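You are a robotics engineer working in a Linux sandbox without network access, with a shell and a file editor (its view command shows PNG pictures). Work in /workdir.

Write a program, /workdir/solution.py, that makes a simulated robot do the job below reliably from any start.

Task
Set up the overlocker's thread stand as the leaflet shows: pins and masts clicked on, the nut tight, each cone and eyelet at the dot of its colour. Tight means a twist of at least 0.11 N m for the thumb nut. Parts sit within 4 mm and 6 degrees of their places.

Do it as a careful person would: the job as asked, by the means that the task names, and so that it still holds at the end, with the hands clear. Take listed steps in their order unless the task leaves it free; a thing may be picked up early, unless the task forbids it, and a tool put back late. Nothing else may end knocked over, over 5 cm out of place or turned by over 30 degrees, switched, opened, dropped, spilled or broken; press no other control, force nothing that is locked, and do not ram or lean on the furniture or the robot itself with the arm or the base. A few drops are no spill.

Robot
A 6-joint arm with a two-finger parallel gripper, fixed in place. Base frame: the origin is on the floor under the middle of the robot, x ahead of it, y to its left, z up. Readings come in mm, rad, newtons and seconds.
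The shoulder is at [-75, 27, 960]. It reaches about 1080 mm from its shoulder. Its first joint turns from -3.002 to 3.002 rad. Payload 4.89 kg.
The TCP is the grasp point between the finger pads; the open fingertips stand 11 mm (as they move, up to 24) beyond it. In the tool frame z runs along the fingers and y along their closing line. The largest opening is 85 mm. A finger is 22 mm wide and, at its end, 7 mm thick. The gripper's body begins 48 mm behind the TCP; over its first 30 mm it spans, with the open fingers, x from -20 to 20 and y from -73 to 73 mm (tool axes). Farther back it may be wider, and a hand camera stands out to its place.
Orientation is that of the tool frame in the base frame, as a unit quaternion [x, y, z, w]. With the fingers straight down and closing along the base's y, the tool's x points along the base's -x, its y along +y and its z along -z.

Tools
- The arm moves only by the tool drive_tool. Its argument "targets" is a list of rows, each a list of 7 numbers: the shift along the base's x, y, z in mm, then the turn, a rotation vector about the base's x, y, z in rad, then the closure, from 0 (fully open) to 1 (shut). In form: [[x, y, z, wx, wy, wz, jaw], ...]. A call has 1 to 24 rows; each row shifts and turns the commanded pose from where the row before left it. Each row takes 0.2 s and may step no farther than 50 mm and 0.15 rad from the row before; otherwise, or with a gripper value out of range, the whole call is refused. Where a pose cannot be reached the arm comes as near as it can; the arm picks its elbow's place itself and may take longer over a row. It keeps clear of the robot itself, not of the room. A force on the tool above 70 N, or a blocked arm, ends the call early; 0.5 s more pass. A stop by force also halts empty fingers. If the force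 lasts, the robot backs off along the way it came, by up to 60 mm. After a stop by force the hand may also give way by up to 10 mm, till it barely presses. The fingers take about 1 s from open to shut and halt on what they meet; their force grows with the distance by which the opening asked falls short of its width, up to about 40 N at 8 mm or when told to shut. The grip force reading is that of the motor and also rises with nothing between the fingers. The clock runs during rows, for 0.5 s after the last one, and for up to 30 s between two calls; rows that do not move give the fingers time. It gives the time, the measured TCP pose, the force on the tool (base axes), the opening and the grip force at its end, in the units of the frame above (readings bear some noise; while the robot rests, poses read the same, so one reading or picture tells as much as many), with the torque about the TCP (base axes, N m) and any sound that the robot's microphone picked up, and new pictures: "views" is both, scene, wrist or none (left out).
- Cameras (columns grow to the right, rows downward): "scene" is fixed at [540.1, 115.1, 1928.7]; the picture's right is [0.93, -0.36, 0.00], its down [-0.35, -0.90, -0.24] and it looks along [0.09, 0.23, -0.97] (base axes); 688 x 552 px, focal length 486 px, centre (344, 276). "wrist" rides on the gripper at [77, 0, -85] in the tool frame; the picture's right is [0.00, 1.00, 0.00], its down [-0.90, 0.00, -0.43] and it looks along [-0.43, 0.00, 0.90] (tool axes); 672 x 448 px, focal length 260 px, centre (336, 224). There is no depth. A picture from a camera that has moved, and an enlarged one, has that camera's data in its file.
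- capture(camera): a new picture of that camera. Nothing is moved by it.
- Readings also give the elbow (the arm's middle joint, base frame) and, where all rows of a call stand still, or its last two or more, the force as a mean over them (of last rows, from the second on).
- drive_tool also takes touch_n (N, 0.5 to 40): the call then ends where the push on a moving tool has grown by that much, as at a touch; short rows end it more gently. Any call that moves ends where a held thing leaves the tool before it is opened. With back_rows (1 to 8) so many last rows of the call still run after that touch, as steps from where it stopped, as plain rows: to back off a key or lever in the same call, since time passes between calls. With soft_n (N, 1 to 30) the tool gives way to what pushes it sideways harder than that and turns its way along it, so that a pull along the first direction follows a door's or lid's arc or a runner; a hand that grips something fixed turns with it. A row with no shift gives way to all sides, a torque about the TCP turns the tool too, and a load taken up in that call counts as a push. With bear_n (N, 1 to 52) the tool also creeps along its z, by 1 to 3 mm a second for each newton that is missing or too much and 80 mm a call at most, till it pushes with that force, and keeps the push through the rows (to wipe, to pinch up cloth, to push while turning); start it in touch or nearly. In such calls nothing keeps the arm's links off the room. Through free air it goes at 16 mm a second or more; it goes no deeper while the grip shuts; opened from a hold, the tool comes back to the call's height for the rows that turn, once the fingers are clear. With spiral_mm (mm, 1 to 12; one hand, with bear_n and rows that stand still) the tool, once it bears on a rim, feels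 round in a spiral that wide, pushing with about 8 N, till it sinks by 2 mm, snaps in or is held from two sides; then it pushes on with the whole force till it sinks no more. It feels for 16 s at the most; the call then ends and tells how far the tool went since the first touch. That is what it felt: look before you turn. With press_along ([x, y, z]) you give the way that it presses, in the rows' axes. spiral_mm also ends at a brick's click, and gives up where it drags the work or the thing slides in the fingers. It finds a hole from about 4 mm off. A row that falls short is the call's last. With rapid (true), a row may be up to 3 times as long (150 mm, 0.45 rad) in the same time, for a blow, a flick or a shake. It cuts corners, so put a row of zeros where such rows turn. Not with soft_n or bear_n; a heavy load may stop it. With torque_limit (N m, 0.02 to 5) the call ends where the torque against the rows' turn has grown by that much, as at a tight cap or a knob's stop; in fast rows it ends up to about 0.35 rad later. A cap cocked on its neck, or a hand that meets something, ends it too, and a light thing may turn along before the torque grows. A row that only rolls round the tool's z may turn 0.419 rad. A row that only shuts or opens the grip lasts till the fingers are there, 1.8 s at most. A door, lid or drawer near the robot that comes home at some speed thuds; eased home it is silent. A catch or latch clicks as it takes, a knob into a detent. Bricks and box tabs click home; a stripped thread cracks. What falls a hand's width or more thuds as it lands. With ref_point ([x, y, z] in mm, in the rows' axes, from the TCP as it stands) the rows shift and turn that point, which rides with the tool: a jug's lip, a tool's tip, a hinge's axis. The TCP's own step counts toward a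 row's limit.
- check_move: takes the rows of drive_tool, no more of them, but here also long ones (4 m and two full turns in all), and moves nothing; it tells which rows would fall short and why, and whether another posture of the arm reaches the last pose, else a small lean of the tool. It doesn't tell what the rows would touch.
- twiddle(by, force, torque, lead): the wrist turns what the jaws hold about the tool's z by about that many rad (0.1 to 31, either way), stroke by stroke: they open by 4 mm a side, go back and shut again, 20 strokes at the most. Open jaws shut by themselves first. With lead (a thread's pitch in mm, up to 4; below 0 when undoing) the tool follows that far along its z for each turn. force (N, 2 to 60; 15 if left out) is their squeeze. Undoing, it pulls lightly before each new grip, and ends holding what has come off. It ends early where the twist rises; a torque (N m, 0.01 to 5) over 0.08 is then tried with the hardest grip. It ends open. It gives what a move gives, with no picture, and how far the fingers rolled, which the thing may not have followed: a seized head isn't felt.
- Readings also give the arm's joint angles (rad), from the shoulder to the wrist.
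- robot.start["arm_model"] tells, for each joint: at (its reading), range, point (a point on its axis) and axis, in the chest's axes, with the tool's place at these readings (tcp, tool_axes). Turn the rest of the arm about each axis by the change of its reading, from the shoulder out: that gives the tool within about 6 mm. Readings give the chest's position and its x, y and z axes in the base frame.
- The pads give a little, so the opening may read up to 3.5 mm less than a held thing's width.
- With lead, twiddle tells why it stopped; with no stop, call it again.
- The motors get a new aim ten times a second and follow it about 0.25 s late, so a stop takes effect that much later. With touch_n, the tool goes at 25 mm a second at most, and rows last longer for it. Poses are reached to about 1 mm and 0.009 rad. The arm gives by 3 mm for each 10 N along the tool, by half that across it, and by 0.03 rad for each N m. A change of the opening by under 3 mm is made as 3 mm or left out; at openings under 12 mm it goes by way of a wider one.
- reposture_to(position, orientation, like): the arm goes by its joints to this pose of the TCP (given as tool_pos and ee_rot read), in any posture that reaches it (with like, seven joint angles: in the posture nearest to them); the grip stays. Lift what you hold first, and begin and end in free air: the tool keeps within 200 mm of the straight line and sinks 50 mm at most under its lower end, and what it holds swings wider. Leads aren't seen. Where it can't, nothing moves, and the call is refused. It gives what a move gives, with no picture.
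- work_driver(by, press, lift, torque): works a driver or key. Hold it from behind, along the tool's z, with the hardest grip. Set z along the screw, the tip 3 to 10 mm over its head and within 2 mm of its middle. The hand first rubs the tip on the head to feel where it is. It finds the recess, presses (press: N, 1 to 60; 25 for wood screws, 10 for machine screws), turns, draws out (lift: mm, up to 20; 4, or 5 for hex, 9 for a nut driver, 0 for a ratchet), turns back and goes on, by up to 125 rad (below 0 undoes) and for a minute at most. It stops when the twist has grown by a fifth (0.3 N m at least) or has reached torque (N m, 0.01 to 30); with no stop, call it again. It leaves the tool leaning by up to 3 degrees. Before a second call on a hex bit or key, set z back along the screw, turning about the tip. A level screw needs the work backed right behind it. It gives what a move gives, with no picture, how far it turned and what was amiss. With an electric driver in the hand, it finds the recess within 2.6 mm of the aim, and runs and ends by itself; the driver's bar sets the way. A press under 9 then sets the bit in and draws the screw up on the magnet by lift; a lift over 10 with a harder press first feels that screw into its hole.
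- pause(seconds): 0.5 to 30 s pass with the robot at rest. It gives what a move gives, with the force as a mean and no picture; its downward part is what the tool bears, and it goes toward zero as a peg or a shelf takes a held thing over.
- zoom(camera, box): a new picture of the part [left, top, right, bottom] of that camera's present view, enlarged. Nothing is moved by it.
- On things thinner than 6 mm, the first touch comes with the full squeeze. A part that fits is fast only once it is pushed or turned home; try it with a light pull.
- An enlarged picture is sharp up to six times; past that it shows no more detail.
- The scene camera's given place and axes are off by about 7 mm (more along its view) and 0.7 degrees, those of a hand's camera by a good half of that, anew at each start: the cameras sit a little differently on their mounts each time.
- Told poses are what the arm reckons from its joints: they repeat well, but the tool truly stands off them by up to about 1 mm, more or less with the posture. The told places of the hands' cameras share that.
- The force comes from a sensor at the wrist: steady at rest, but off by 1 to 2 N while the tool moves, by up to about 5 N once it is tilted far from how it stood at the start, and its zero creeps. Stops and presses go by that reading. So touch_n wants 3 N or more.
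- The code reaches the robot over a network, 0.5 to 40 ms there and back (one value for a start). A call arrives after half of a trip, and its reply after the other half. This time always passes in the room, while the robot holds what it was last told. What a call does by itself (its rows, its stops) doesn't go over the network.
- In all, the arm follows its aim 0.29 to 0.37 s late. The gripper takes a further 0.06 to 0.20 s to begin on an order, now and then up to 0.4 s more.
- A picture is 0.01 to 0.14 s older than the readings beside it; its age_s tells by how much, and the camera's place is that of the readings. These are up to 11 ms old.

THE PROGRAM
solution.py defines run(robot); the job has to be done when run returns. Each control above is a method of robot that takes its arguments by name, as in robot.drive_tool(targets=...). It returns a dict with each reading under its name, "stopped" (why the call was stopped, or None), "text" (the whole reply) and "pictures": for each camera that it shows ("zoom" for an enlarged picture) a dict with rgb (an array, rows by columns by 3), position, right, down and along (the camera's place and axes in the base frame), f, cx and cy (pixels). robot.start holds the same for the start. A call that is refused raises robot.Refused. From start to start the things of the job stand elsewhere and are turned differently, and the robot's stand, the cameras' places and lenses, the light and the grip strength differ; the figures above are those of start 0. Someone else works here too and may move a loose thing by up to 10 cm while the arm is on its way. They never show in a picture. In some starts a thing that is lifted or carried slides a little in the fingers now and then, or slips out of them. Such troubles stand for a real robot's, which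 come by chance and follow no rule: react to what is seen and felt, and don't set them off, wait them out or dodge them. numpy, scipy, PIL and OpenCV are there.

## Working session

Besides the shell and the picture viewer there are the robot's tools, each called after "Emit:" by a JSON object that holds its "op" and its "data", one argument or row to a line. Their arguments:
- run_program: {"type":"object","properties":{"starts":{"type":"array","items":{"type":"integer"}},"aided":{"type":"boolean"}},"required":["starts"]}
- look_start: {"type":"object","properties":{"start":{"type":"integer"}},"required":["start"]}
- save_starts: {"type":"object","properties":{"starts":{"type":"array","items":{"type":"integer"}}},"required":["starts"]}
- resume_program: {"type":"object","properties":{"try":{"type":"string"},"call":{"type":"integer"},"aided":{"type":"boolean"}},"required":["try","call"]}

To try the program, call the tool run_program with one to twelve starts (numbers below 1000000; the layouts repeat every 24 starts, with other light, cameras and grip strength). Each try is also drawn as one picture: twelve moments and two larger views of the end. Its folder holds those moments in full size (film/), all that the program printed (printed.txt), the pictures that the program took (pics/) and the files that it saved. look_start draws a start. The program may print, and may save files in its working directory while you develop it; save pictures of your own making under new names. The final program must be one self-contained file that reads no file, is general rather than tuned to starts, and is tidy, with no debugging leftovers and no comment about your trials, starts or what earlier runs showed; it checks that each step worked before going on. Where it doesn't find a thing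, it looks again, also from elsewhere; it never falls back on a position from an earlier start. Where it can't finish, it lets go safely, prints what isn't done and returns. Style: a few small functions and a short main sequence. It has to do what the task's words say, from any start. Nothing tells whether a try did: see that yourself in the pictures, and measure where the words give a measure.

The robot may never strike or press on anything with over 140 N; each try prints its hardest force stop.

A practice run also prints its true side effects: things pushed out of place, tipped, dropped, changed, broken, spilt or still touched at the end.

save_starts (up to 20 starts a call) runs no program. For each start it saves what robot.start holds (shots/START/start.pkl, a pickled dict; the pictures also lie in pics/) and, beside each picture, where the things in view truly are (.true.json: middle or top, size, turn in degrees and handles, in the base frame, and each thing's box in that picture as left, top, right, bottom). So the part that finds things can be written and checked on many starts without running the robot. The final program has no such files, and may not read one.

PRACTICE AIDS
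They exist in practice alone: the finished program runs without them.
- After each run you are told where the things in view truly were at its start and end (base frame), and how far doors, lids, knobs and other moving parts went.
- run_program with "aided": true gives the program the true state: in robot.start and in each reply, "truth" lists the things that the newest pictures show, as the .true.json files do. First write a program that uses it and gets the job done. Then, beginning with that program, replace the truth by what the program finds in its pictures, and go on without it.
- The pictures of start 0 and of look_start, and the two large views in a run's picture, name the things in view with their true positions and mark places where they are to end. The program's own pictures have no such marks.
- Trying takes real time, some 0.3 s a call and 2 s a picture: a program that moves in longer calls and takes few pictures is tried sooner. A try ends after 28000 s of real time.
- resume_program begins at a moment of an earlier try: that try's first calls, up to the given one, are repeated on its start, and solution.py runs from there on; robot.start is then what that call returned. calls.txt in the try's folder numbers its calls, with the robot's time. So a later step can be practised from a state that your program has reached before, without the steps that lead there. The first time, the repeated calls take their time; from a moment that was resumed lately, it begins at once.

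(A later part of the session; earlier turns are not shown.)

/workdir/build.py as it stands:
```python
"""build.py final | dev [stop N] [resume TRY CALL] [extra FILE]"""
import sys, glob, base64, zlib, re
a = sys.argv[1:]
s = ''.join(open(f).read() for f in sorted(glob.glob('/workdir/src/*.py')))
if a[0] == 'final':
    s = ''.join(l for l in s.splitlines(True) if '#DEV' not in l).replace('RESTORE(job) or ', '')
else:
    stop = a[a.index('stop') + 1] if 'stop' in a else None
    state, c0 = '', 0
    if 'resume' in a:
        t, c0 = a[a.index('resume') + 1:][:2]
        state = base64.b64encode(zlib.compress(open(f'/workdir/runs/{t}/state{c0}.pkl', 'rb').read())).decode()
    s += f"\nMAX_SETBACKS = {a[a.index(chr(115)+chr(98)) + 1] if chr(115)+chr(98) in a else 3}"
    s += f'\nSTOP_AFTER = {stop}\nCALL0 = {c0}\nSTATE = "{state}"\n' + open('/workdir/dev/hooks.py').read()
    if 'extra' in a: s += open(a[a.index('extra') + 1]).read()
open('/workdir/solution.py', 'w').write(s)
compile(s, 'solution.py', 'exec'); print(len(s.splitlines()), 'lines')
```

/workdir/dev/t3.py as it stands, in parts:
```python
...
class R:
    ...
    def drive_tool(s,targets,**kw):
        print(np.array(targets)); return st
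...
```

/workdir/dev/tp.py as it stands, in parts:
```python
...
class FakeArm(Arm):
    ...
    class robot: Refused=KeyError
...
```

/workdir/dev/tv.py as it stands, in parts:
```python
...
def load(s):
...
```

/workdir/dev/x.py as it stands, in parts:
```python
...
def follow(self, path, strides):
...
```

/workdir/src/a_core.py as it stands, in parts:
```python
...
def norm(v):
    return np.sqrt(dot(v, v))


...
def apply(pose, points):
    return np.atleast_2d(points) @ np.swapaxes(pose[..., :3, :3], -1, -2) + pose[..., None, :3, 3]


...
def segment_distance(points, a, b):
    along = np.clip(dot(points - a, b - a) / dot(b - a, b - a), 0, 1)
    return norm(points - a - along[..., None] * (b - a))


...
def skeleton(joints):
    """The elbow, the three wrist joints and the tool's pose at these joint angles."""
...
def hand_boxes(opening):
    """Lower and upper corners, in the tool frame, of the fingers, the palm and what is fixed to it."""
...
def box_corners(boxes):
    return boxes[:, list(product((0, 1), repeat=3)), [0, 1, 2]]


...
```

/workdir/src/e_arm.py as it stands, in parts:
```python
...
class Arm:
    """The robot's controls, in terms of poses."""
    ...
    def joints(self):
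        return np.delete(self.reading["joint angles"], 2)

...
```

```bash
cd /workdir; grep -n "" runs/047_start29044/printed.txt | sed -n 1,110p | cut -c1-250 | grep -v "^$" | tail -85; sed -n 104,125p runs/047_start29044/calls.txt
```

```text
26:   confirm spool pin 0.76 [-0.04  0.52] 
27:   grip 7.5 slip [-0.18 -0.22  0.07] [-0.09 -0.03 -0.14] force [-1.3, 0.6, -0.4]
28:   route 15 nodes of 409 least 11 lows [30 18 20 37 38 21 50 24]
29:   down [ 0.15  0.5  -0.98]
30:@call 46 clock 132.0 real 183 cpu 72
31:   examine spool pin 0.87 [178.65 705.88 773.19] moved [-1.5  0.   0. ] 
32:   plan spool pin cost 0 w 8 askew 0.0 up 1 seat True lean 0->0 q [ 1.21  0.76  1.47  2.22  1.57 -0.09] -> [ 0.7   0.95  1.06  2.    1.57 -0.1 ]
33:   confirm spool pin 0.89 [ 0.01 -0.73] 
34:   grip 8.1 slip [-0.18  0.79  0.07] [-0.09 -0.07 -0.11] force [-0.1, 0.9, 0.8]
35:   route 15 nodes of 636 least 16 lows [30 31 32 65 34 34 35 36]
36:   hold 0.87 slide 0.6 41 [0. 0.]
37:   base 0.98 [ 1.21  0.29 -0.04]
38:   touch [-0.05  0.01  7.24] [0.1, 0.5, 0.5] [-0.1, 0.05, 0.0]
39:      bear [588.5, 620.4, 797.2] [-3.0, -2.1, 18.5] [-0.08, 0.01, 0.0] None
40:   pressed [ 0.45  0.51 -2.76] [0.0, 1.3, 5.9] snap
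41:   base 0.98 [-0.23  0.04  0.03]
42:   confirm spool pin 0.84 [ 0.08 -0.1 ] 
43:@call 66 clock 177.4 real 237 cpu 85
44:   examine spool pin 0.88 [226.54 536.55 748.81] moved [-4.5 -1.5  0. ] 
45:   plan spool pin cost 343 w 8 askew 0.0 up 1 seat False lean 34->65 q [ 0.87  0.7   1.62  1.81  1.27 -2.64] -> [ 1.53  1.03  1.65  3.36  2.56 -2.35]
46:   confirm spool pin 0.66 [-0.2  0.6] 
47:   grip 7.5 slip [-0.33  0.43  0.24] [ 0.12  0.02 -0.01] force [-2.1, 0.7, 1.6]
48:   route 16 nodes of 340 least 20 lows [36 53 18 32 31 45 38 39]
49:   down [-0.2   0.35 -1.29]
50:@call 80 clock 219.0 real 283 cpu 98
51:   examine spool pin 0.89 [178.42 705.43 773.19] moved [-1.5  0.   0. ] 
52:   plan spool pin cost 0 w 8 askew 0.0 up 1 seat True lean 0->0 q [1.22 0.76 1.47 2.22 1.57 0.08] -> [0.6  0.9  1.15 2.05 1.57 0.06]
53:   confirm spool pin 0.90 [ 0.19 -0.85] 
54:   grip 8.1 slip [ 0.26 -0.88 -0.23] [-0.32  0.07 -0.16] force [-0.8, 1.1, 0.3]
55:   route 17 nodes of 835 least 16 lows [34 35 35 35 35 35 36 36 35]
56:   hold 0.86 slide 0.4 36 [0. 0.]
57:   base 0.96 [-0.39 -0.18 -0.03]
58:   touch [-0.23 -0.48  7.2 ] [-0.3, 0.5, 0.8] [-0.07, -0.07, 0.0]
59:      bear [627.0, 552.1, 797.8] [-4.8, -2.6, 19.8] [-0.17, -0.04, 0.01] None
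60:   pressed [ 0.57  0.22 -2.  ] [-0.5, 1.5, 5.9] snap
61:   base 0.98 [-0.34 -0.25  0.01]
62:   confirm spool pin 0.83 [-0.06 -0.16] 
63:@call 101 clock 264.8 real 342 cpu 108
64:   examine spool pin 0.89 [325.72 527.07 748.81] moved [0. 0. 0.] 
65:   plan spool pin cost 363 w 8 askew 0.0 up 1 seat False lean 24->75 q [ 0.79  0.69  1.61  1.93  1.4  -2.73] -> [0.99 1.18 0.9  0.97 0.63 0.38]
66:  #105 rows 20 [] q [ 0.8   0.63  1.59  1.85  1.4  -2.73] p [333.6 529.1 805.6] F [-1.1  1.1  0.7] None follow>move
67:   confirm spool pin 0.69 [0.33 0.55] 
68:  #108 rows 1 ['touch_n'] q [ 0.8   0.69  1.61  1.93  1.4  -2.73] p [333.8 529.7 769.3] F [-1.6  0.4  1.1] None close_on>move
69:  #109 rows 3 [] q [ 0.8   0.69  1.61  1.93  1.4  -2.73] p [333.8 529.6 769.4] F [-1.6  0.3  1. ] None close_on>grip
70:   grip 8.1 slip [0.42 0.1  0.7 ] [ 0.05 -0.19  0.1 ] force [-1.6, 0.3, 1.0]
71:  #110 rows 1 ['touch_n'] q [ 0.8   0.64  1.59  1.87  1.4  -2.72] p [333.1 530.1 798.3] F [-1.5  1.2  1.1] None lift>move
72:   route 18 nodes of 903 least 8 lows [ 29  58 121 119  86  82  80  82  57]
73:  #111 rows 24 [] q [ 0.88  1.2   0.46  0.9   1.01 -1.16] p [316.4 720.1 858.8] F [-2.7  1.2  0.8] None follow>move
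74:  #112 rows 24 [] q [0.99 1.16 0.85 0.89 0.63 0.38] p [147.2 733.7 814.2] F [-3.3  1.7  0.9] None follow>move
75:  #113 rows 3 [] q [0.99 1.14 0.91 0.94 0.63 0.38] p [138.9 725.3 803.8] F [-3.5  1.9  1.9] None follow>move
76:  #114 rows 2 ['touch_n'] q [0.99 1.18 0.91 0.97 0.62 0.38] p [138.1 725.8 777. ] F [-3.4  1.9  2.1] stopped in row 2: the force on the tool changed by as much as was asked; the commanded pose now lies on the row's line, as far along as the tool g
77:   down [-0.46 -0.2  -1.15]
78:  #115 rows 3 [] q [0.99 1.18 0.91 0.97 0.62 0.38] p [138.1 725.8 777. ] F [-3.4  2.1  1.9] None let_go>grip
79:  #116 rows 2 ['touch_n'] q [0.99 1.08 0.9  0.87 0.62 0.38] p [138.3 725.9 850.8] F [-3.9  1.7  1.2] None let_go>move
80:  #117 rows 3 [] q [0.99 1.08 0.9  0.87 0.62 0.38] p [138.3 725.9 850.8] F [-3.8  1.5  1.2] None let_go>grip
81:@call 117 clock 312.0 real 391 cpu 118
82:  #118 rows 12 [] q [1.28 0.72 1.23 1.95 1.57 0.58] p [147.4 751.2 894.9] F [-0.9  0.5  0. ] None follow>move
83:   examine spool pin 0.91 [116.64 725.89 773.19] moved [0. 0. 0.] 
84:   plan spool pin cost 0 w 8 askew 0.0 up 1 seat True lean 0->0 q [ 1.31  0.78  1.43  2.2   1.57 -0.  ] -> [ 0.5   0.87  1.22  2.08  1.57 -0.04]
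85:  #120 rows 3 [] q [1.28 0.72 1.23 1.95 1.57 0.58] p [147.3 751.1 894.8] F [-1.1  0.4  0.2] None take>grip
86:  #121 rows 7 [] q [ 1.31  0.71  1.39  2.09  1.57 -0.  ] p [116.2 725.3 843.9] F [-0.5  0.6  0.3] None follow>move
87:   confirm spool pin 0.88 [0.19 0.36] 
88:  #124 rows 2 ['touch_n'] q [ 1.31  0.78  1.42  2.2   1.57 -0.  ] p [115.7 724.9 788.3] F [-0.5  0.5  0.4] None close_on>move
89:  #125 rows 3 [] q [ 1.31  0.78  1.43  2.21  1.57 -0.  ] p [115.9 724.9 788.3] F [-0.4  0.3  0.1] None close_on>grip
90:   grip 8.1 slip [-0.2  -0.11 -0.23] [0.04 0.32 0.05] force [-0.4, 0.3, 0.1]
91:  #126 rows 1 ['touch_n'] q [ 1.31  0.73  1.41  2.14  1.57 -0.  ] p [115.9 724.4 824.5] F [-0.7  0.8 -0.2] None lift>move
92:   route 21 nodes of 1163 least 16 lows [35 35 35 35 35 35 35 36 36 36 36]
93:  #127 rows 24 [] q [ 0.5   0.84  1.21  2.05  1.57 -0.04] p [666.8 485.1 823.9] F [-1.   0.7  0.3] None follow>move
94:   hold 0.82 slide 0.4 38 [0. 0.]
95:   base 0.98 [-0.24  0.13  0.01]
96:  #129 rows 2 [] q [ 0.5   0.85  1.2   2.05  1.57 -0.04] p [666.8 485.4 813.7] F [-0.8  0.5 -0.1] None settle>move
97:  #130 rows 1 ['touch_n'] q [ 0.5   0.86  1.21  2.07  1.57 -0.04] p [666.7 485.1 806. ] F [-0.8  0.9 -1.1] stopped in row 1: the force on the tool changed by as much as was asked; the commanded pose now lies on the row's line, as far along as the 
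98:   touch [ 0.08 -0.16  6.14] [-0.8, 0.9, -1.1] [-0.1, -0.18, 0.01]
99:  #131 rows 6 ['bear_n', 'press_along'] q [ 0.5   0.87  1.22  2.09  1.57 -0.04] p [667.6 485.3 797.2] F [-4.5 -1.2 17.9] None push_home>press
100:      bear [667.6, 485.3, 797.2] [-4.5, -1.2, 17.9] [-0.15, -0.11, -0.02] None
101:  #132 rows 2 [] q [ 0.5   0.87  1.22  2.09  1.57 -0.04] p [667.5 485.3 797.2] F [-0.1  2.3  4.2] None press>ease
102:   pressed [ 0.88  0.04 -2.66] [-0.1, 2.3, 4.2] snap
103:  #133 rows 3 [] q [ 0.5   0.87  1.22  2.09  1.57 -0.04] p [667.4 485.3 797.2] F [-1.2  0.6  0.2] None let_go>grip
104:  #134 rows 2 ['touch_n'] q [ 0.5   0.81  1.18  1.98  1.57 -0.04] p [666.4 484.8 851.3] F [-0.6  0.7  0.2] None let_go>move
105:  #135 rows 3 [] q [ 0.5   0.81  1.18  1.98  1.57 -0.04] p [666.4 484.8 851.2] F [-0.5  0.6  0.1] None let_go>grip
106:  #136 rows 3 [] q [ 0.51  0.86  0.94  1.81  1.57 -0.18] p [696.4 511.3 907. ] F [-0.8  1.2  0.3] None follow>move
107:   base 0.98 [-0.52 -0.34  0.03]
108:   confirm spool pin 0.82 [-0.04 -0.08] 
109:@call 137 clock 354.5 real 447 cpu 128
110:  #138 rows 6 [] q [ 0.52  0.42  1.79  2.21  1.57 -0.18] p [504.6 406.8 871.1] F [-0.9  0.9 -0.1] None follow>move
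104 276.0 s drive_tool
105 280.8 s drive_tool
106 280.8 s capture
107 280.9 s capture
108 284.9 s drive_tool
109 286.8 s drive_tool
110 288.6 s drive_tool
111 296.0 s drive_tool
112 301.5 s drive_tool
113 302.7 s drive_tool
114 304.8 s drive_tool
115 306.2 s drive_tool
116 309.8 s drive_tool
117 312.0 s drive_tool
118 316.4 s drive_tool
119 316.4 s capture
120 318.9 s drive_tool
121 321.0 s drive_tool
122 321.0 s capture
123 321.0 s capture
124 325.9 s drive_tool
125 327.7 s drive_tool
```

View /workdir/runs/046_start29044/film/11_324s.png

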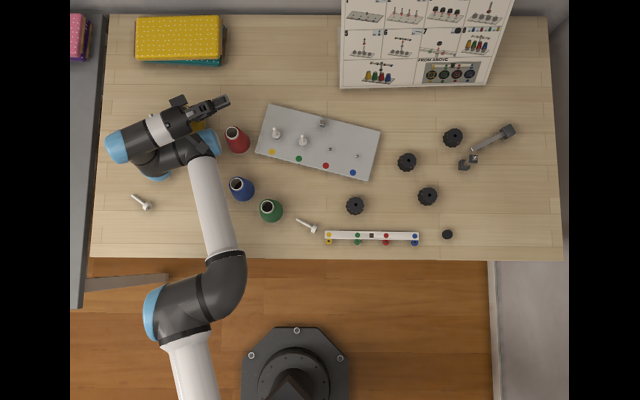

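```bash
cd /workdir; cat > solution.py <<'EOF'
def run(robot):
    print(robot.start["text"])
    print({k: v for k, v in robot.start.items() if k not in ("pictures", "text", "arm_model")})
    robot.capture(camera="scene"); robot.capture(camera="wrist")
EOF
```

```text
(no output)
```

Emit:
{"op": "resume_program", "data": {
  "try": "046_start29044",
  "call": 119
}}

```text
start 29044: the program ran to its end; ended at 299 s after 2 calls; force stops 1, the hardest at 244 N; side effects: pressed on thread table with the arm or base; picture: runs/048_start29044/film.png
truly, at the start (base frame, mm): thread stand base middle [659.0, 526.0, 756.0], turned -59.0 degrees; cone holder middle [766.0, 202.0, 756.0], turned 2.0 degrees; thread cone middle [366.0, 818.0, 795.0], turned 148.0 degrees; cone holder middle [937.0, 267.0, 756.0], turned 119.0 degrees; thread cone middle [430.0, 475.0, 795.0], turned 146.0 degrees; cone holder middle [605.0, 324.0, 756.0], turned -167.0 degrees; thread cone middle [443.0, 700.0, 795.0], turned 135.0 degrees; cone holder middle [795.0, 309.0, 756.0], turned 176.0 degrees; thread cone middle [286.0, 661.0, 795.0], turned -40.0 degrees; thread guide bar middle [574.0, 230.0, 746.0], turned -46.0 degrees; long mast middle [1010.0, 187.0, 752.0], turned 162.0 degrees; mast extension middle [901.0, 192.0, 796.0], turned -51.0 degrees; spool pin middle [186.0, 607.0, 748.0], turned -71.0 degrees; spool pin middle [228.0, 537.0, 748.0], turned -46.0 degrees; spool pin middle [327.0, 528.0, 748.0], turned -42.0 degrees; spool pin middle [473.0, 382.0, 749.0], turned 106.0 degrees
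truly, at the end (base frame, mm): thread stand base middle [659.0, 526.0, 756.0], turned -59.0 degrees; cone holder middle [766.0, 202.0, 756.0], turned 2.0 degrees; thread cone middle [366.0, 818.0, 795.0], turned 148.0 degrees; cone holder middle [937.0, 267.0, 756.0], turned 119.0 degrees; thread cone middle [430.0, 475.0, 795.0], turned 146.0 degrees; cone holder middle [605.0, 324.0, 756.0], turned -167.0 degrees; thread cone middle [443.0, 700.0, 795.0], turned 135.0 degrees; cone holder middle [795.0, 309.0, 756.0], turned 176.0 degrees; thread cone middle [286.0, 661.0, 795.0], turned -40.0 degrees; thread guide bar middle [574.0, 230.0, 746.0], turned -46.0 degrees; long mast middle [1010.0, 187.0, 752.0], turned 162.0 degrees; mast extension middle [901.0, 192.0, 796.0], turned -51.0 degrees; spool pin middle [163.0, 732.0, 770.0], turned -170.0 degrees; spool pin middle [628.0, 553.0, 785.0], turned -120.0 degrees; spool pin middle [588.0, 620.0, 785.0], turned 32.0 degrees; spool pin middle [473.0, 382.0, 749.0], turned 106.0 degrees
clock: 298.7
tool_pos: [193.2, 733.4, 813.6]
ee_rot: [0.748, -0.095, 0.655, -0.05]
ft_force: [66.7, 30.7, 2.1]
mean force: [5.64, 0.84, -7.42]
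ft_torque: [-0.32, 0.82, 0.81]
gripper_width: 25.5
gripper_force: 0.1
joint angles: [1.536, 1.1, 0.0, 1.316, 2.307, 3.005, -1.255]
elbow: [65.8, 378.9, 1153.1]
joints allow a turn about the tool's z of: [2.269, -1.571]
chest position: [2.1, 3.3, 959.9]
chest axes: [[1.0, -0.0003, -0.0023], [0.0003, 1.0, -0.0039], [0.0023, 0.0039, 1.0]]
stops so far: 1, the hardest at 244 N
stopped in row 1: the force on the tool passed its limit at 244 N (the readings are from after the stop); the commanded pose is now the measured one
{'stopped': 'stopped in row 1: the force on the tool passed its limit at 244 N (the readings are from after the stop); the commanded pose is now the measured one', 'clock': 298.7, 'tool_pos': [193.2, 733.4, 813.6], 'ee_rot': [0.748, -0.095, 0.655, -0.05], 'ft_force': [66.7, 30.7, 2.1], 'mean force': [5.64, 0.84, -7.42], 'ft_torque': [-0.32, 0.82, 0.81], 'gripper_width': 25.5, 'gripper_force': 0.1, 'joint angles': [1.536, 1.1, 0.0, 1.316, 2.307, 3.005, -1.255], 'elbow': [65.8, 378.9, 1153.1], "joints allow a turn about the tool's z of": [2.269, -1.571], 'chest position': [2.1, 3.3, 959.9], 'chest axes': [[1.0, -0.0003, -0.0023], [0.0003, 1.0, -0.0039], [0.0023, 0.0039, 1.0]], 'stops so far': '1, the hardest at 244 N', 'stopped in row 1': 'the force on the tool passed its limit at 244 N (the readings are from after the stop); the commanded pose is now the measured one'}
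```

```bash
cd /workdir; cp bak/final_045.py solution.py; ls runs | tail -3
```

```text
046_start9000
047_start29044
048_start29044
```

```bash
cd /workdir; cat > solution.py <<'EOF'
def run(robot):
    print(robot.start["text"])
    w = robot.start["gripper_width"]
    for jaw in (1 - w / 85, 0.0):
        print("check", jaw, robot.check_move(targets=[[0, 0, 0, 0, 0, 0, jaw]] * 3)["text"])
    print("STILL", robot.drive_tool(targets=[[0, 0, 0, 0, 0, 0, 1 - w / 85]] * 3, views="both")["text"])
    print("OPEN", robot.drive_tool(targets=[[0, 0, 0, 0, 0, 0, 0.0]] * 3, views="both")["text"])
EOF
grep -h "^   plan" runs/*/printed.txt | python3 -c "
import sys,re,numpy as np
Q=[]
for l in sys.stdin:
    m=re.findall(r'\[([^\]]*)\]',l)
    if len(m)==2:
        try: a,b=[np.array(x.split(),float) for x in m]
        except: continue
        if len(a)==6==len(b): Q.append((l.split(' cost')[0][8:], 'seat True' in l, a,b))
print(len(Q))
for nm,i in (('pick',2),('goal',3)):
    L=np.array([q[i][4] for q in Q]); print(nm, np.histogram(L,[0,.3,.4,.5,.6,.7,.8,1,2.1,2.3,2.4,2.5,2.6,2.7,2.8,3.2]))
for q in Q:
    if max(q[2][4],q[3][4])>2.55 or min(q[2][4],q[3][4])<0.5: print(q)
" | cut -c1-200 | tail -70
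```

```text
2239
pick (array([   0,    0,    0,    1,    0,   36,   75, 2028,   56,   31,   11,
          1,    0,    0,    0]), array([0. , 0.3, 0.4, 0.5, 0.6, 0.7, 0.8, 1. , 2.1, 2.3, 2.4, 2.5, 2.6,
       2.7, 2.8, 3.2]))
goal (array([   0,    3,    1,    3,   36,   24,   23, 2064,   30,    7,    5,
         34,    1,    8,    0]), array([0. , 0.3, 0.4, 0.5, 0.6, 0.7, 0.8, 1. , 2.1, 2.3, 2.4, 2.5, 2.6,
       2.7, 2.8, 3.2]))
('spool pin', False, array([ 1.02,  1.33,  0.32,  1.17,  1.45, -2.92]), array([0.68, 0.97, 1.9 , 3.28, 0.38, 2.01]))
('spool pin', False, array([ 0.96,  0.66,  1.74,  2.17,  1.13, -2.07]), array([ 1.58,  1.03,  1.47,  2.48,  2.79, -1.55]))
('spool pin', False, array([ 1.02,  1.34,  0.3 ,  1.16,  1.45, -2.92]), array([0.7 , 0.98, 1.86, 3.29, 0.39, 2.05]))
('spool pin', False, array([ 0.96,  0.66,  1.74,  2.18,  1.13, -2.07]), array([ 1.29,  1.01,  1.9 ,  3.56,  2.7 , -2.27]))
('mast extension', False, array([-1.1 ,  0.94,  1.08,  1.6 ,  1.38, -2.75]), array([-1.64,  1.  ,  1.3 ,  1.31,  0.49,  0.53]))
('spool pin', False, array([ 0.96,  0.66,  1.74,  2.17,  1.13, -2.08]), array([ 1.57,  1.04,  1.45,  2.48,  2.79, -1.57]))
('spool pin', False, array([ 0.78,  0.73,  1.54,  1.81,  1.37, -2.75]), array([ 1.3 ,  1.01,  1.93,  3.57,  2.7 , -2.26]))
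('spool pin', False, array([ 0.6 ,  0.59,  2.  ,  2.48,  1.  , -1.77]), array([ 1.27,  0.93,  2.01,  3.5 ,  2.62, -2.21]))
('spool pin', False, array([ 0.93,  0.65,  2.06,  2.88,  0.92, -1.3 ]), array([ 1.64,  1.  ,  1.58,  3.01,  2.56, -2.09]))
('spool pin', False, array([0.88, 0.83, 1.4 , 1.94, 1.98, 2.2 ]), array([0.21, 0.85, 2.15, 3.09, 0.35, 1.67]))
('spool pin', False, array([ 1.02,  1.33,  0.33,  1.18,  1.46, -2.93]), array([ 1.41,  1.09,  1.51,  3.02,  2.76, -2.02]))
('spool pin', False, array([ 0.96,  0.66,  1.74,  2.17,  1.13, -2.07]), array([ 1.56,  1.04,  1.45,  2.51,  2.79, -1.59]))
('spool pin', False, array([ 1.4 ,  0.9 ,  1.69,  2.62,  2.59, -1.6 ]), array([ 0.84,  0.82,  1.77,  3.21,  1.22, -0.45]))
('spool pin', False, array([ 0.96,  0.66,  1.74,  2.18,  1.13, -2.07]), array([ 1.59,  1.04,  1.44,  2.42,  2.79, -1.51]))
('spool pin', False, array([ 0.96,  0.66,  1.74,  2.17,  1.13, -2.08]), array([ 1.56,  1.05,  1.45,  2.52,  2.79, -1.59]))
('spool pin', False, array([ 0.87,  0.7 ,  1.62,  1.81,  1.27, -2.64]), array([ 1.53,  1.03,  1.65,  3.36,  2.56, -2.35]))
```

Emit:
{"op": "resume_program", "data": {
  "try": "046_start29044",
  "call": 118
}}

```text
start 29044: the program ran to its end; ended at 300 s after 4 calls; force stops 1, the hardest at 236 N; side effects: pressed on thread table with the arm or base; picture: runs/049_start29044/film.png
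truly, at the start (base frame, mm): thread stand base middle [659.0, 526.0, 756.0], turned -59.0 degrees; cone holder middle [766.0, 202.0, 756.0], turned 2.0 degrees; thread cone middle [366.0, 818.0, 795.0], turned 148.0 degrees; cone holder middle [937.0, 267.0, 756.0], turned 119.0 degrees; thread cone middle [430.0, 475.0, 795.0], turned 146.0 degrees; cone holder middle [605.0, 324.0, 756.0], turned -167.0 degrees; thread cone middle [443.0, 700.0, 795.0], turned 135.0 degrees; cone holder middle [795.0, 309.0, 756.0], turned 176.0 degrees; thread cone middle [286.0, 661.0, 795.0], turned -40.0 degrees; thread guide bar middle [574.0, 230.0, 746.0], turned -46.0 degrees; long mast middle [1010.0, 187.0, 752.0], turned 162.0 degrees; mast extension middle [901.0, 192.0, 796.0], turned -51.0 degrees; spool pin middle [186.0, 607.0, 748.0], turned -71.0 degrees; spool pin middle [228.0, 537.0, 748.0], turned -46.0 degrees; spool pin middle [327.0, 528.0, 748.0], turned -42.0 degrees; spool pin middle [473.0, 382.0, 749.0], turned 106.0 degrees
truly, at the end (base frame, mm): thread stand base middle [659.0, 526.0, 756.0], turned -59.0 degrees; cone holder middle [766.0, 202.0, 756.0], turned 2.0 degrees; thread cone middle [366.0, 818.0, 795.0], turned 148.0 degrees; cone holder middle [937.0, 267.0, 756.0], turned 119.0 degrees; thread cone middle [430.0, 475.0, 795.0], turned 146.0 degrees; cone holder middle [605.0, 324.0, 756.0], turned -167.0 degrees; thread cone middle [443.0, 700.0, 795.0], turned 135.0 degrees; cone holder middle [795.0, 309.0, 756.0], turned 176.0 degrees; thread cone middle [286.0, 661.0, 795.0], turned -40.0 degrees; thread guide bar middle [574.0, 230.0, 746.0], turned -46.0 degrees; long mast middle [1010.0, 187.0, 752.0], turned 162.0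 degrees; mast extension middle [901.0, 192.0, 796.0], turned -51.0 degrees; spool pin middle [165.0, 752.0, 752.0], turned 175.0 degrees; spool pin middle [628.0, 553.0, 785.0], turned -120.0 degrees; spool pin middle [588.0, 620.0, 785.0], turned 32.0 degrees; spool pin middle [473.0, 382.0, 749.0], turned 106.0 degrees
clock: 297.0
tool_pos: [139.0, 704.6, 843.7]
ee_rot: [0.819, -0.002, 0.574, 0.002]
ft_force: [1.7, -0.3, 2.6]
ft_torque: [-0.03, 0.34, 0.04]
gripper_width: 19.5
gripper_force: 0.0
joint angles: [1.592, 0.922, 0.0, 1.459, 2.306, 2.794, -1.492]
elbow: [46.1, 338.2, 1217.1]
joints allow a turn about the tool's z of: [2.269, 0.0]
chest position: [-0.1, 0.2, 959.9]
chest axes: [[1.0, 0.0, 0.0], [0.0, 1.0, 0.0], [0.0, 0.0, 1.0]]
check 0.7705882352941177 every row is in reach
check 0.0 every row is in reach
STILL clock: 298.3
tool_pos: [139.0, 704.7, 843.7]
ee_rot: [0.819, -0.002, 0.574, 0.002]
ft_force: [1.6, -0.4, 2.6]
mean force: [1.78, -0.32, 2.51]
ft_torque: [-0.03, 0.33, 0.05]
gripper_width: 19.5
gripper_force: 0.1
joint angles: [1.592, 0.922, 0.0, 1.457, 2.306, 2.794, -1.492]
elbow: [46.1, 338.2, 1217.1]
joints allow a turn about the tool's z of: [2.269, 0.0]
chest position: [-0.1, 0.2, 959.9]
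chest axes: [[1.0, 0.0, 0.0], [0.0, 1.0, 0.0], [0.0, 0.0, 1.0]]
OPEN clock: 300.3
tool_pos: [178.9, 747.4, 814.0]
ee_rot: [0.741, -0.118, 0.65, -0.126]
ft_force: [52.2, 24.0, 8.4]
mean force: [5.61, 0.82, -7.13]
ft_torque: [1.97, 0.92, 2.11]
gripper_width: 14.1
gripper_force: 0.0
joint angles: [1.552, 1.243, 0.0, 1.197, 2.815, 3.005, -1.613]
elbow: [61.1, 402.1, 1097.0]
joints allow a turn about the tool's z of: [0.0, 0.0]
the forearm leant on something, up to 737 N
chest position: [-1.8, -10.6, 959.7]
chest axes: [[1.0, 0.0002, 0.0019], [-0.0002, 0.9999, 0.0116], [-0.0019, -0.0116, 0.9999]]
hardest press of base, trunk or arm so far: 664 N
stops so far: 1, the hardest at 236 N
stopped in row 1: the force on the tool passed its limit at 236 N (the readings are from after the stop); the commanded pose is now the measured one
```

```bash
cd /workdir; cp bak/final_045.py solution.py; ls runs | tail -3
```

```text
047_start29044
048_start29044
049_start29044
```

```bash
cd /workdir; cat > dev/selfgap.py <<'EOF'
import re, glob, pickle, numpy as np
exec(open('/workdir/src/a_core.py').read())
np.set_printoptions(precision=2, suppress=True, linewidth=200)
def selfgap(q, opening, detail=False):
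    bend, first, second, third, tool = skeleton(np.array(q, float))
    boxes = hand_boxes(opening)
    line = np.linspace(bend, first, 80)
    local = (line - tool[:3, 3]) @ tool[:3, :3]
    out = np.maximum(np.maximum(boxes[:, 0, None] - local, local - boxes[:, 1, None]), 0)
    d = norm(out).min(1)
    c = segment_distance(apply(tool, box_corners(boxes)), bend, first).min(1)
    return (d, c) if detail else (d.min(), c.min())
if __name__ == '__main__':
    q = [1.592, 0.922, 1.459, 2.306, 2.794, -1.492]
    for o in (19.5, 85): print(o, *selfgap(q, o, True), sep='\n')
    for dr in (0.087, 0.175): print(dr, selfgap(np.add(q, [0, 0, 0, 0, 0, dr]), 19.5))
    Q = set()
    for f in glob.glob('/workdir/runs/*/printed.txt'):
        for l in open(f):
            if l.startswith('   plan'):
                m = re.findall(r'\[([^\]]*)\]', l)
                if len(m) == 2:
                    for i, x in enumerate(m):
                        x = tuple(map(float, x.split()))
                        if len(x) == 6: Q.add((l.split(' cost')[0][8:], 'seat True' in l, i, x))
    R = sorted((selfgap(q[3], 85.0), q) for q in Q)
    for r in R[:45]: print(np.array(r[0]), r[1])
    print(np.histogram([r[0][0] for r in R], [0, 50, 60, 70, 80, 90, 100, 110, 120, 140, 300]))
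EOF
python3 dev/selfgap.py; python3 - <<'EOF'
import pickle, numpy as np
f = open('/workdir/runs/047_start29044/log.pkl','rb'); k=0
while True:
    try: n, kw, r = pickle.load(f)
    except EOFError: break
    a = r.get("joints allow a turn about the tool's z of")
    if a is not None and k < 40: k+=1; print(n, np.round(np.delete(r['joint angles'],2),2), r['gripper_width'], a)
EOF
```

```text
19.5
[136.21 131.72  93.42  54.72 153.17 157.64 129.45 133.99  65.06  83.1  113.62]
[136.21 131.72  93.42  54.72 153.17 157.64 129.45 133.99  65.06  85.31 113.63]
85
[108.72 105.49  78.16  50.59 169.87 175.38 157.36 133.99  65.06  83.1  113.62]
[108.72 105.49  78.16  50.59 169.87 175.38 157.36 133.99  65.06  85.31 113.63]
0.087 (np.float64(58.34553310547113), np.float64(58.34553310547115))
0.175 (np.float64(62.64934273797667), np.float64(62.649342737976696))
[46.   47.93] ('spool pin', False, 1, (1.41, 1.09, 1.51, 3.02, 2.76, -2.02))
[46.76 46.76] ('spool pin', False, 1, (1.56, 1.04, 1.45, 2.51, 2.79, -1.59))
[46.76 46.76] ('spool pin', False, 1, (1.56, 1.05, 1.45, 2.52, 2.79, -1.59))
[47.53 47.53] ('spool pin', False, 1, (1.57, 1.04, 1.45, 2.48, 2.79, -1.57))
[48.36 48.36] ('spool pin', False, 1, (1.58, 1.03, 1.47, 2.48, 2.79, -1.55))
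[49.5 49.5] ('spool pin', False, 1, (1.29, 1.01, 1.9, 3.56, 2.7, -2.27))
[49.55 49.55] ('spool pin', False, 1, (1.3, 1.01, 1.93, 3.57, 2.7, -2.26))
[49.63 49.63] ('spool pin', False, 0, (1.09, 0.85, 1.52, 1.62, 2.35, -0.64))
[50.17 50.17] ('spool pin', False, 1, (1.59, 1.04, 1.44, 2.42, 2.79, -1.51))
[50.67 50.67] ('spool pin', False, 0, (1.09, 0.86, 1.51, 1.61, 2.34, -0.64))
[54.99 54.99] ('spool pin', False, 1, (0.1, 1.25, 0.6, 1.15, 2.3, -0.67))
[55.93 55.93] ('spool pin', False, 1, (1.44, 0.82, 1.61, 2.13, 2.5, -1.21))
[56.53 56.53] ('long mast', False, 0, (1.05, 1.1, 0.92, 1.61, 2.29, -0.99))
[56.78 56.78] ('spool pin', False, 1, (1.43, 1.0, 1.21, 1.93, 2.5, -1.22))
[56.78 56.78] ('spool pin', False, 1, (1.43, 1.01, 1.21, 1.93, 2.5, -1.22))
[56.78 56.78] ('long mast', False, 1, (0.38, 0.99, 1.18, 1.89, 2.5, -1.22))
[57.12 57.12] ('spool pin', False, 1, (1.17, 0.92, 1.27, 1.48, 2.28, -0.65))
[57.53 58.21] ('spool pin', False, 1, (1.27, 0.93, 2.01, 3.5, 2.62, -2.21))
[57.64 57.64] ('spool pin', False, 1, (1.42, 0.97, 1.3, 1.99, 2.5, -1.23))
[57.64 57.64] ('spool pin', False, 1, (1.42, 0.96, 1.3, 1.98, 2.5, -1.23))
[58.51 58.51] ('spool pin', False, 1, (1.42, 0.93, 1.38, 2.04, 2.5, -1.24))
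[59.68 59.68] ('spool pin', False, 1, (1.21, 1.18, 0.72, 1.17, 2.26, -0.61))
[59.97 60.55] ('long mast', False, 1, (0.06, 1.13, 0.77, 1.31, 2.26, -0.77))
[61.11 61.11] ('spool pin', False, 0, (0.95, 0.73, 1.71, 2.07, 2.25, -1.02))
[61.11 61.11] ('spool pin', False, 0, (0.96, 0.72, 1.71, 2.07, 2.25, -1.02))
[61.12 61.12] ('spool pin', False, 1, (1.4, 0.97, 1.3, 2.03, 2.51, -1.27))
[62.33 62.32] ('spool pin', False, 1, (1.23, 1.26, 0.57, 1.08, 2.24, -0.59))
[62.33 62.32] ('spool pin', False, 1, (1.23, 1.25, 0.57, 1.08, 2.24, -0.59))
[62.35 62.35] ('spool pin', False, 1, (1.53, 1.03, 1.65, 3.36, 2.56, -2.35))
[62.53 62.53] ('spool pin', False, 1, (1.24, 1.22, 0.65, 1.11, 2.24, -0.58))
[62.66 62.66] ('spool pin', False, 1, (1.64, 1.0, 1.58, 3.01, 2.56, -2.09))
[63.55 63.55] ('spool pin', False, 1, (1.64, 1.02, 1.5, 2.97, 2.55, -2.09))
[63.56 63.56] ('spool pin', False, 1, (0.97, 1.15, 0.91, 0.96, 2.29, -0.32))
[63.78 63.78] ('long mast', False, 0, (0.06, 1.2, 0.78, 1.74, 2.34, -1.24))
[63.98 63.93] ('spool pin', False, 1, (1.31, 1.32, 0.48, 0.9, 2.23, -0.46))
[63.98 63.93] ('spool pin', False, 1, (1.31, 1.31, 0.48, 0.9, 2.23, -0.46))
[64.89 64.89] ('long mast', False, 1, (0.5, 1.21, 0.59, 1.16, 2.21, -0.68))
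[66.61 66.61] ('spool pin', False, 1, (1.71, 0.97, 1.32, 2.09, 2.52, -1.33))
[67.17 67.17] ('spool pin', False, 0, (1.13, 0.9, 1.34, 1.61, 2.19, -0.68))
[67.21 67.21] ('long mast', False, 0, (-1.15, 1.17, 0.77, 1.57, 2.19, -0.99))
[67.27 68.57] ('spool pin', False, 1, (0.16, 0.99, 1.64, 3.18, 2.52, -2.22))
[67.54 67.54] ('spool pin', False, 1, (1.71, 0.99, 1.27, 2.07, 2.52, -1.34))
[67.63 67.63] ('red cone', False, 0, (1.08, 0.98, 1.26, 2.05, 2.39, -1.32))
[67.64 67.77] ('long mast', False, 0, (0.45, 1.33, 0.44, 1.23, 2.19, -0.77))
[68.47 68.47] ('spool pin', False, 1, (1.7, 0.94, 1.37, 2.13, 2.52, -1.35))
(array([   8,   15,   26,   25,   38,   26,   26,   33,   87, 3209]), array([  0,  50,  60,  70,  80,  90, 100, 110, 120, 140, 300]))
1 [ 1.6  -0.08  2.03  1.94  1.57 -0.  ] 85.2 [2.967, -2.967]
2 [ 0.96  0.17  1.39  1.56  1.56 -1.8 ] 85.2 [4.712, -1.222]
4 [ 0.52  0.17  1.39  1.56  1.58 -1.8 ] 85.2 [4.712, -1.222]
6 [ 0.11  0.17  1.4   1.57  1.57 -1.81] 85.2 [4.712, -1.222]
8 [0.01 0.25 1.3  1.55 1.57 0.73] 85.2 [2.269, -3.665]
9 [-0.04  0.17  1.4   1.57  1.57  1.34] 85.2 [1.571, -4.363]
11 [0.42 0.18 1.39 1.56 1.57 1.34] 85.2 [1.571, -4.363]
13 [0.81 0.17 1.4  1.57 1.57 1.33] 85.2 [1.571, -4.363]
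15 [ 0.56  0.8   0.96  1.76  1.57 -0.13] 85.2 [3.142, -2.793]
17 [ 0.56  0.66  1.08  1.73  1.57 -2.93] 85.2 [5.934, 0.0]
18 [ 0.56  0.66  1.08  1.73  1.57 -2.93] 85.2 [5.934, 0.0]
20 [ 0.41  1.05  0.36  1.13  1.31 -2.42] 85.2 [5.411, -0.524]
22 [ 0.34  0.54  1.36  1.97  1.2  -1.39] 85.2 [4.363, -1.571]
24 [0.75 0.57 1.33 2.09 1.91 1.06] 85.2 [1.92, -4.014]
26 [0.71 0.99 0.61 1.4  1.9  2.14] 85.2 [0.873, -5.061]
28 [ 1.63 -0.08  2.03  1.95  1.57  0.  ] 85.2 [2.967, -2.967]
34 [1.14 0.52 1.63 2.15 1.57 0.08] 85.2 [2.967, -3.142]
36 [1.14 0.52 1.63 2.15 1.57 0.09] 25.5 [2.967, -3.142]
37 [ 0.96  0.6   1.73  2.09  1.13 -2.08] 25.5 [5.061, -0.873]
40 [ 0.96  0.66  1.74  2.17  1.13 -2.08] 25.5 [5.061, -0.873]
41 [ 0.96  0.66  1.74  2.17  1.13 -2.08] 7.5 [5.061, -0.873]
42 [ 0.96  0.61  1.72  2.1   1.13 -2.08] 7.5 [5.061, -0.873]
43 [ 1.56  1.    1.47  2.5   2.79 -1.6 ] 7.5 [4.538, -1.396]
44 [ 1.56  1.05  1.45  2.53  2.79 -1.6 ] 7.5 [4.538, -1.396]
45 [ 1.56  1.05  1.45  2.52  2.79 -1.6 ] 19.5 [2.269, 0.0]
46 [ 1.56  0.93  1.48  2.44  2.79 -1.6 ] 19.5 [2.269, 0.0]
47 [ 1.27  0.65  1.35  2.    1.57 -1.52] 19.5 [4.538, -1.396]
49 [ 1.27  0.65  1.35  2.    1.57 -1.52] 25.5 [4.538, -1.396]
50 [ 1.22  0.68  1.44  2.12  1.57 -0.1 ] 25.5 [3.142, -2.967]
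53 [ 1.22  0.76  1.47  2.22  1.57 -0.09] 25.5 [3.142, -2.967]
54 [ 1.22  0.76  1.47  2.22  1.57 -0.09] 8.1 [3.142, -2.967]
55 [ 1.22  0.71  1.45  2.17  1.57 -0.09] 8.1 [3.142, -2.967]
56 [ 0.7   0.92  1.03  1.96  1.57 -0.1 ] 8.1 [3.142, -2.967]
58 [ 0.7   0.94  1.04  1.98  1.57 -0.1 ] 8.1 [3.142, -2.967]
59 [ 0.7   0.95  1.04  1.99  1.57 -0.1 ] 8.1 [3.142, -2.793]
60 [ 0.7   0.96  1.05  2.01  1.57 -0.1 ] 8.1 [3.142, -2.793]
61 [ 0.7   0.96  1.06  2.02  1.57 -0.1 ] 8.1 [3.142, -2.793]
62 [ 0.7   0.95  1.06  2.02  1.57 -0.1 ] 19.5 [3.142, -2.793]
63 [ 0.7   0.9   1.01  1.92  1.57 -0.1 ] 19.5 [3.142, -2.793]
64 [ 0.7   0.9   1.01  1.92  1.57 -0.11] 85.2 [3.142, -2.793]
```

```bash
cd /workdir; cp -r src bak/src_047; cat > dev/probe.py <<'EOF'
def selfgap(q, opening, skip=()):
    bend, first, second, third, tool = skeleton(np.array(q, float))
    boxes = np.delete(hand_boxes(opening), skip, 0)
    return segment_distance(apply(tool, box_corners(boxes)), bend, first).min()

def run(robot):
    np.set_printoptions(precision=2, suppress=True, linewidth=220)
    arm = Arm(robot); swivel = 0.6
    def go(q):
        path = np.linspace(arm.joints, q, 40)
        arm.follow(path, np.full(40, 48))
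    rolls_ = np.linspace(-2.9, 2.9, 59)
    q = arm.joints.copy(); q[1:3] = 0, 1.2; go(q); q[0] = swivel; go(q)
    for elbow, pitches in ((1.2, [0.4, 0.9, 1.4, 1.9, 2.4, 2.9, 3.4, 3.9, 4.2, 4.5]),):
        for i, pitch in enumerate(pitches):
            for lean in [0.35, 0.9, 1.57, 2.0, 2.2, 2.35, 2.5, 2.62][::1 - 2 * (i % 2)]:
                q = np.array([swivel, 0, elbow, pitch, lean, 0.0])
                gaps = np.array([selfgap([*q[:5], r], 85.0, (9, 10)) for r in rolls_])
                q[5] = rolls_[np.argmax(np.minimum(gaps, 75) - 3 * abs(rolls_ - arm.joints[5]))]
                path = np.linspace(arm.joints, q, 12)
                if min(selfgap(p, 85.0, (9, 10)) for p in path) < 58:
                    print("skip", q); continue
                try: go(q)
                except Setback as e:
                    print("SETBACK", e, q, arm.joints); return
                up, down = arm.reading["joints allow a turn about the tool's z of"]
                j = arm.joints; hi, lo = j[5] + up, j[5] + down
                inside = np.linspace(lo, hi, 60)
                bad = [r for r, lim in ((hi + 0.175, hi < 2.8), (lo - 0.175, lo > -2.8)) if lim]
                print(j[2:], f"range {lo:.2f} {hi:.2f} least ok {min(selfgap([*j[:5], r], 85.0, (9, 10)) for r in inside):.0f} / {min(selfgap([*j[:5], r], 85.0) for r in inside):.0f}",
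                      "bad at", [(round(selfgap([*j[:5], r], 85.0, (9, 10))), round(selfgap([*j[:5], r], 85.0))) for r in bad])
EOF
python3 build.py final; cat dev/probe.py >> solution.py
```

```text
2180 lines
```

Emit:
{"op": "resume_program", "data": {
  "try": "046_start29044",
  "call": 1
}}

```text
start 29044: the program ran to its end; ended at 129 s after 82 calls; force stops 0; side effects: none; picture: runs/050_start29044/film.png
truly, at the start (base frame, mm): thread stand base middle [659.0, 526.0, 756.0], turned -59.0 degrees; cone holder middle [766.0, 202.0, 756.0], turned 2.0 degrees; thread cone middle [366.0, 818.0, 795.0], turned 148.0 degrees; cone holder middle [937.0, 267.0, 756.0], turned 119.0 degrees; thread cone middle [430.0, 475.0, 795.0], turned 146.0 degrees; cone holder middle [605.0, 324.0, 756.0], turned -167.0 degrees; thread cone middle [443.0, 700.0, 795.0], turned 135.0 degrees; cone holder middle [795.0, 309.0, 756.0], turned 176.0 degrees; thread cone middle [286.0, 661.0, 795.0], turned -40.0 degrees; thread guide bar middle [574.0, 230.0, 746.0], turned -46.0 degrees; long mast middle [1010.0, 187.0, 752.0], turned 162.0 degrees; mast extension middle [901.0, 192.0, 796.0], turned -51.0 degrees; spool pin middle [186.0, 607.0, 748.0], turned -71.0 degrees; spool pin middle [228.0, 537.0, 748.0], turned -46.0 degrees; spool pin middle [327.0, 528.0, 748.0], turned -42.0 degrees; spool pin middle [473.0, 382.0, 749.0], turned 106.0 degrees
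truly, at the end (base frame, mm): thread stand base middle [659.0, 526.0, 756.0], turned -59.0 degrees; cone holder middle [766.0, 202.0, 756.0], turned 2.0 degrees; thread cone middle [366.0, 818.0, 795.0], turned 148.0 degrees; cone holder middle [937.0, 267.0, 756.0], turned 119.0 degrees; thread cone middle [430.0, 475.0, 795.0], turned 146.0 degrees; cone holder middle [605.0, 324.0, 756.0], turned -167.0 degrees; thread cone middle [443.0, 700.0, 795.0], turned 135.0 degrees; cone holder middle [795.0, 309.0, 756.0], turned 176.0 degrees; thread cone middle [286.0, 661.0, 795.0], turned -40.0 degrees; thread guide bar middle [574.0, 230.0, 746.0], turned -46.0 degrees; long mast middle [1010.0, 187.0, 752.0], turned 162.0 degrees; mast extension middle [901.0, 192.0, 796.0], turned -51.0 degrees; spool pin middle [186.0, 607.0, 748.0], turned -71.0 degrees; spool pin middle [228.0, 537.0, 748.0], turned -46.0 degrees; spool pin middle [327.0, 528.0, 748.0], turned -42.0 degrees; spool pin middle [473.0, 382.0, 749.0], turned 106.0 degrees
 bad at []
[ 1.2   2.9   1.58 -0.01] range -2.97 2.96 least ok 175 / 139 bad at []
[ 1.2   2.89  0.9  -0.  ] range -2.97 2.96 least ok 244 / 210 bad at []
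[1.2  2.9  0.35 0.  ] range -2.96 2.97 least ok 278 / 246 bad at []
[ 1.2   3.39  0.35 -0.01] range -2.97 2.96 least ok 278 / 247 bad at []
[ 1.2  3.4  0.9 -0. ] range -2.97 2.96 least ok 244 / 209 bad at []
[ 1.2   3.4   1.58 -0.01] range -2.97 2.96 least ok 175 / 139 bad at []
[ 1.2   3.41  1.99 -0.  ] range -2.97 2.96 least ok 126 / 90 bad at []
[1.2  3.39 2.2  0.01] range -2.96 2.97 least ok 102 / 66 bad at []
[ 1.19  3.4   2.36 -0.01] range -2.97 2.96 least ok 83 / 48 bad at []
[1.2 3.4 2.5 0. ] range -2.97 2.97 least ok 69 / 35 bad at []
[ 1.19  3.41  2.62 -0.01] range -1.58 0.69 least ok 57 / 24 bad at [(56, 56), (59, 59)]
[1.22 3.89 2.61 0.02] range -2.95 2.98 least ok 57 / 25 bad at []
[ 1.19  3.91  2.5  -0.01] range -2.98 2.96 least ok 68 / 34 bad at []
[1.2  3.89 2.35 0.01] range -2.96 2.97 least ok 84 / 49 bad at []
[ 1.2  3.9  2.2 -0. ] range -2.97 2.97 least ok 102 / 66 bad at []
[ 1.2   3.9   2.   -0.01] range -2.97 2.96 least ok 126 / 89 bad at []
[1.2  3.9  1.57 0.  ] range -2.97 2.97 least ok 176 / 139 bad at []
[ 1.2  3.9  0.9 -0. ] range -2.97 2.97 least ok 243 / 209 bad at []
[1.2  3.91 0.35 0.01] range -2.96 2.98 least ok 278 / 246 bad at []
[ 1.2   4.18  0.34 -0.02] range -2.98 2.95 least ok 278 / 247 bad at []
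[1.2 4.2 0.9 0. ] range -2.97 2.97 least ok 244 / 210 bad at []
[ 1.2   4.2   1.57 -0.  ] range -2.97 2.96 least ok 176 / 139 bad at []
[1.2  4.2  2.   0.01] range -2.96 2.97 least ok 126 / 90 bad at []
[ 1.19  4.2   2.21 -0.01] range -2.98 2.96 least ok 101 / 65 bad at []
[1.2  4.2  2.35 0.  ] range -2.97 2.97 least ok 84 / 49 bad at []
[1.2  4.2  2.5  0.01] range -2.96 2.97 least ok 67 / 31 bad at []
[ 1.2   4.2   2.62 -0.5 ] range -1.90 -0.15 least ok 56 / 17 bad at [(60, 56), (53, 52)]
[ 1.2   4.5   2.62 -1.3 ] range -1.65 -0.43 least ok 48 / 8 bad at [(46, 32), (53, 17)]
[ 1.2   4.5   2.5  -1.31] range -2.18 -0.26 least ok 59 / 20 bad at [(57, 57), (56, 44)]
[ 1.2   4.5   2.35 -1.3 ] range -3.04 3.06 least ok 75 / 39 bad at []
[ 1.2  4.5  2.2 -1.3] range -3.04 3.06 least ok 94 / 58 bad at []
[ 1.2  4.5  2.  -1.3] range -3.04 3.06 least ok 120 / 84 bad at []
[ 1.2   4.5   1.57 -1.3 ] range -3.05 3.06 least ok 174 / 138 bad at []
[ 1.2   4.5   0.9  -1.29] range -3.04 3.07 least ok 243 / 209 bad at []
[ 1.2   4.5   0.35 -1.3 ] range -3.05 3.06 least ok 276 / 246 bad at []
```

```bash
cd /workdir; cp bak/final_045.py solution.py; ls runs | tail -1
```

```text
050_start29044
```

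```bash
cd /workdir; awk '$0 ~ /bad at \[\(/ || $4 > 2.4 || /skip|SETB/' runs/050_start29044/printed.txt | cut -c1-140; grep -c . runs/050_start29044/printed.txt; grep -h "^   plan" runs/*/printed.txt | grep "seat True" | python3 -c "
import sys,re,numpy as np
for l in sys.stdin:
    m=re.findall(r'\[([^\]]*)\]',l)
    if len(m)==2:
        a,b=[np.array(x.split(),float) for x in m]
        if len(a)==6==len(b) and max(a[4],b[4])>2.15: print(l.strip()[:170])
" | sort -u | tail -20
```

```text
[1.2 0.4 2.5 0. ] range -1.39 0.70 least ok 59 / 30 bad at [(56, 56), (55, 55)]
[1.2  0.39 2.62 0.  ] range -1.22 0.53 least ok 57 / 23 bad at [(55, 55), (51, 51)]
[ 1.21  0.91  2.62 -0.  ] range -2.97 2.96 least ok 56 / 24 bad at []
[ 1.2   1.4   2.62 -0.  ] range -1.75 0.52 least ok 60 / 25 bad at [(57, 57), (57, 57)]
[ 1.21  1.91  2.62 -0.01] range -1.58 0.34 least ok 66 / 24 bad at [(61, 61), (59, 59)]
[ 1.2   2.4   2.62 -0.  ] range -1.57 0.35 least ok 67 / 25 bad at [(62, 62), (60, 60)]
[ 1.2   2.9   2.62 -0.01] range -1.58 0.52 least ok 62 / 25 bad at [(57, 57), (60, 60)]
[ 1.19  3.41  2.62 -0.01] range -1.58 0.69 least ok 57 / 24 bad at [(56, 56), (59, 59)]
[ 1.19  3.91  2.5  -0.01] range -2.98 2.96 least ok 68 / 34 bad at []
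[ 1.2   4.2   2.62 -0.5 ] range -1.90 -0.15 least ok 56 / 17 bad at [(60, 56), (53, 52)]
[ 1.2   4.5   2.62 -1.3 ] range -1.65 -0.43 least ok 48 / 8 bad at [(46, 32), (53, 17)]
[ 1.2   4.5   2.5  -1.31] range -2.18 -0.26 least ok 59 / 20 bad at [(57, 57), (56, 44)]
80
plan cone holder cost 141 w 49 askew 0.0 up 1 seat True lean 50->50 q [ 0.3   1.46  0.46  2.42  2.32 -2.25] -> [0.32 1.27 0.55 1.39 0.79 0.99]
```

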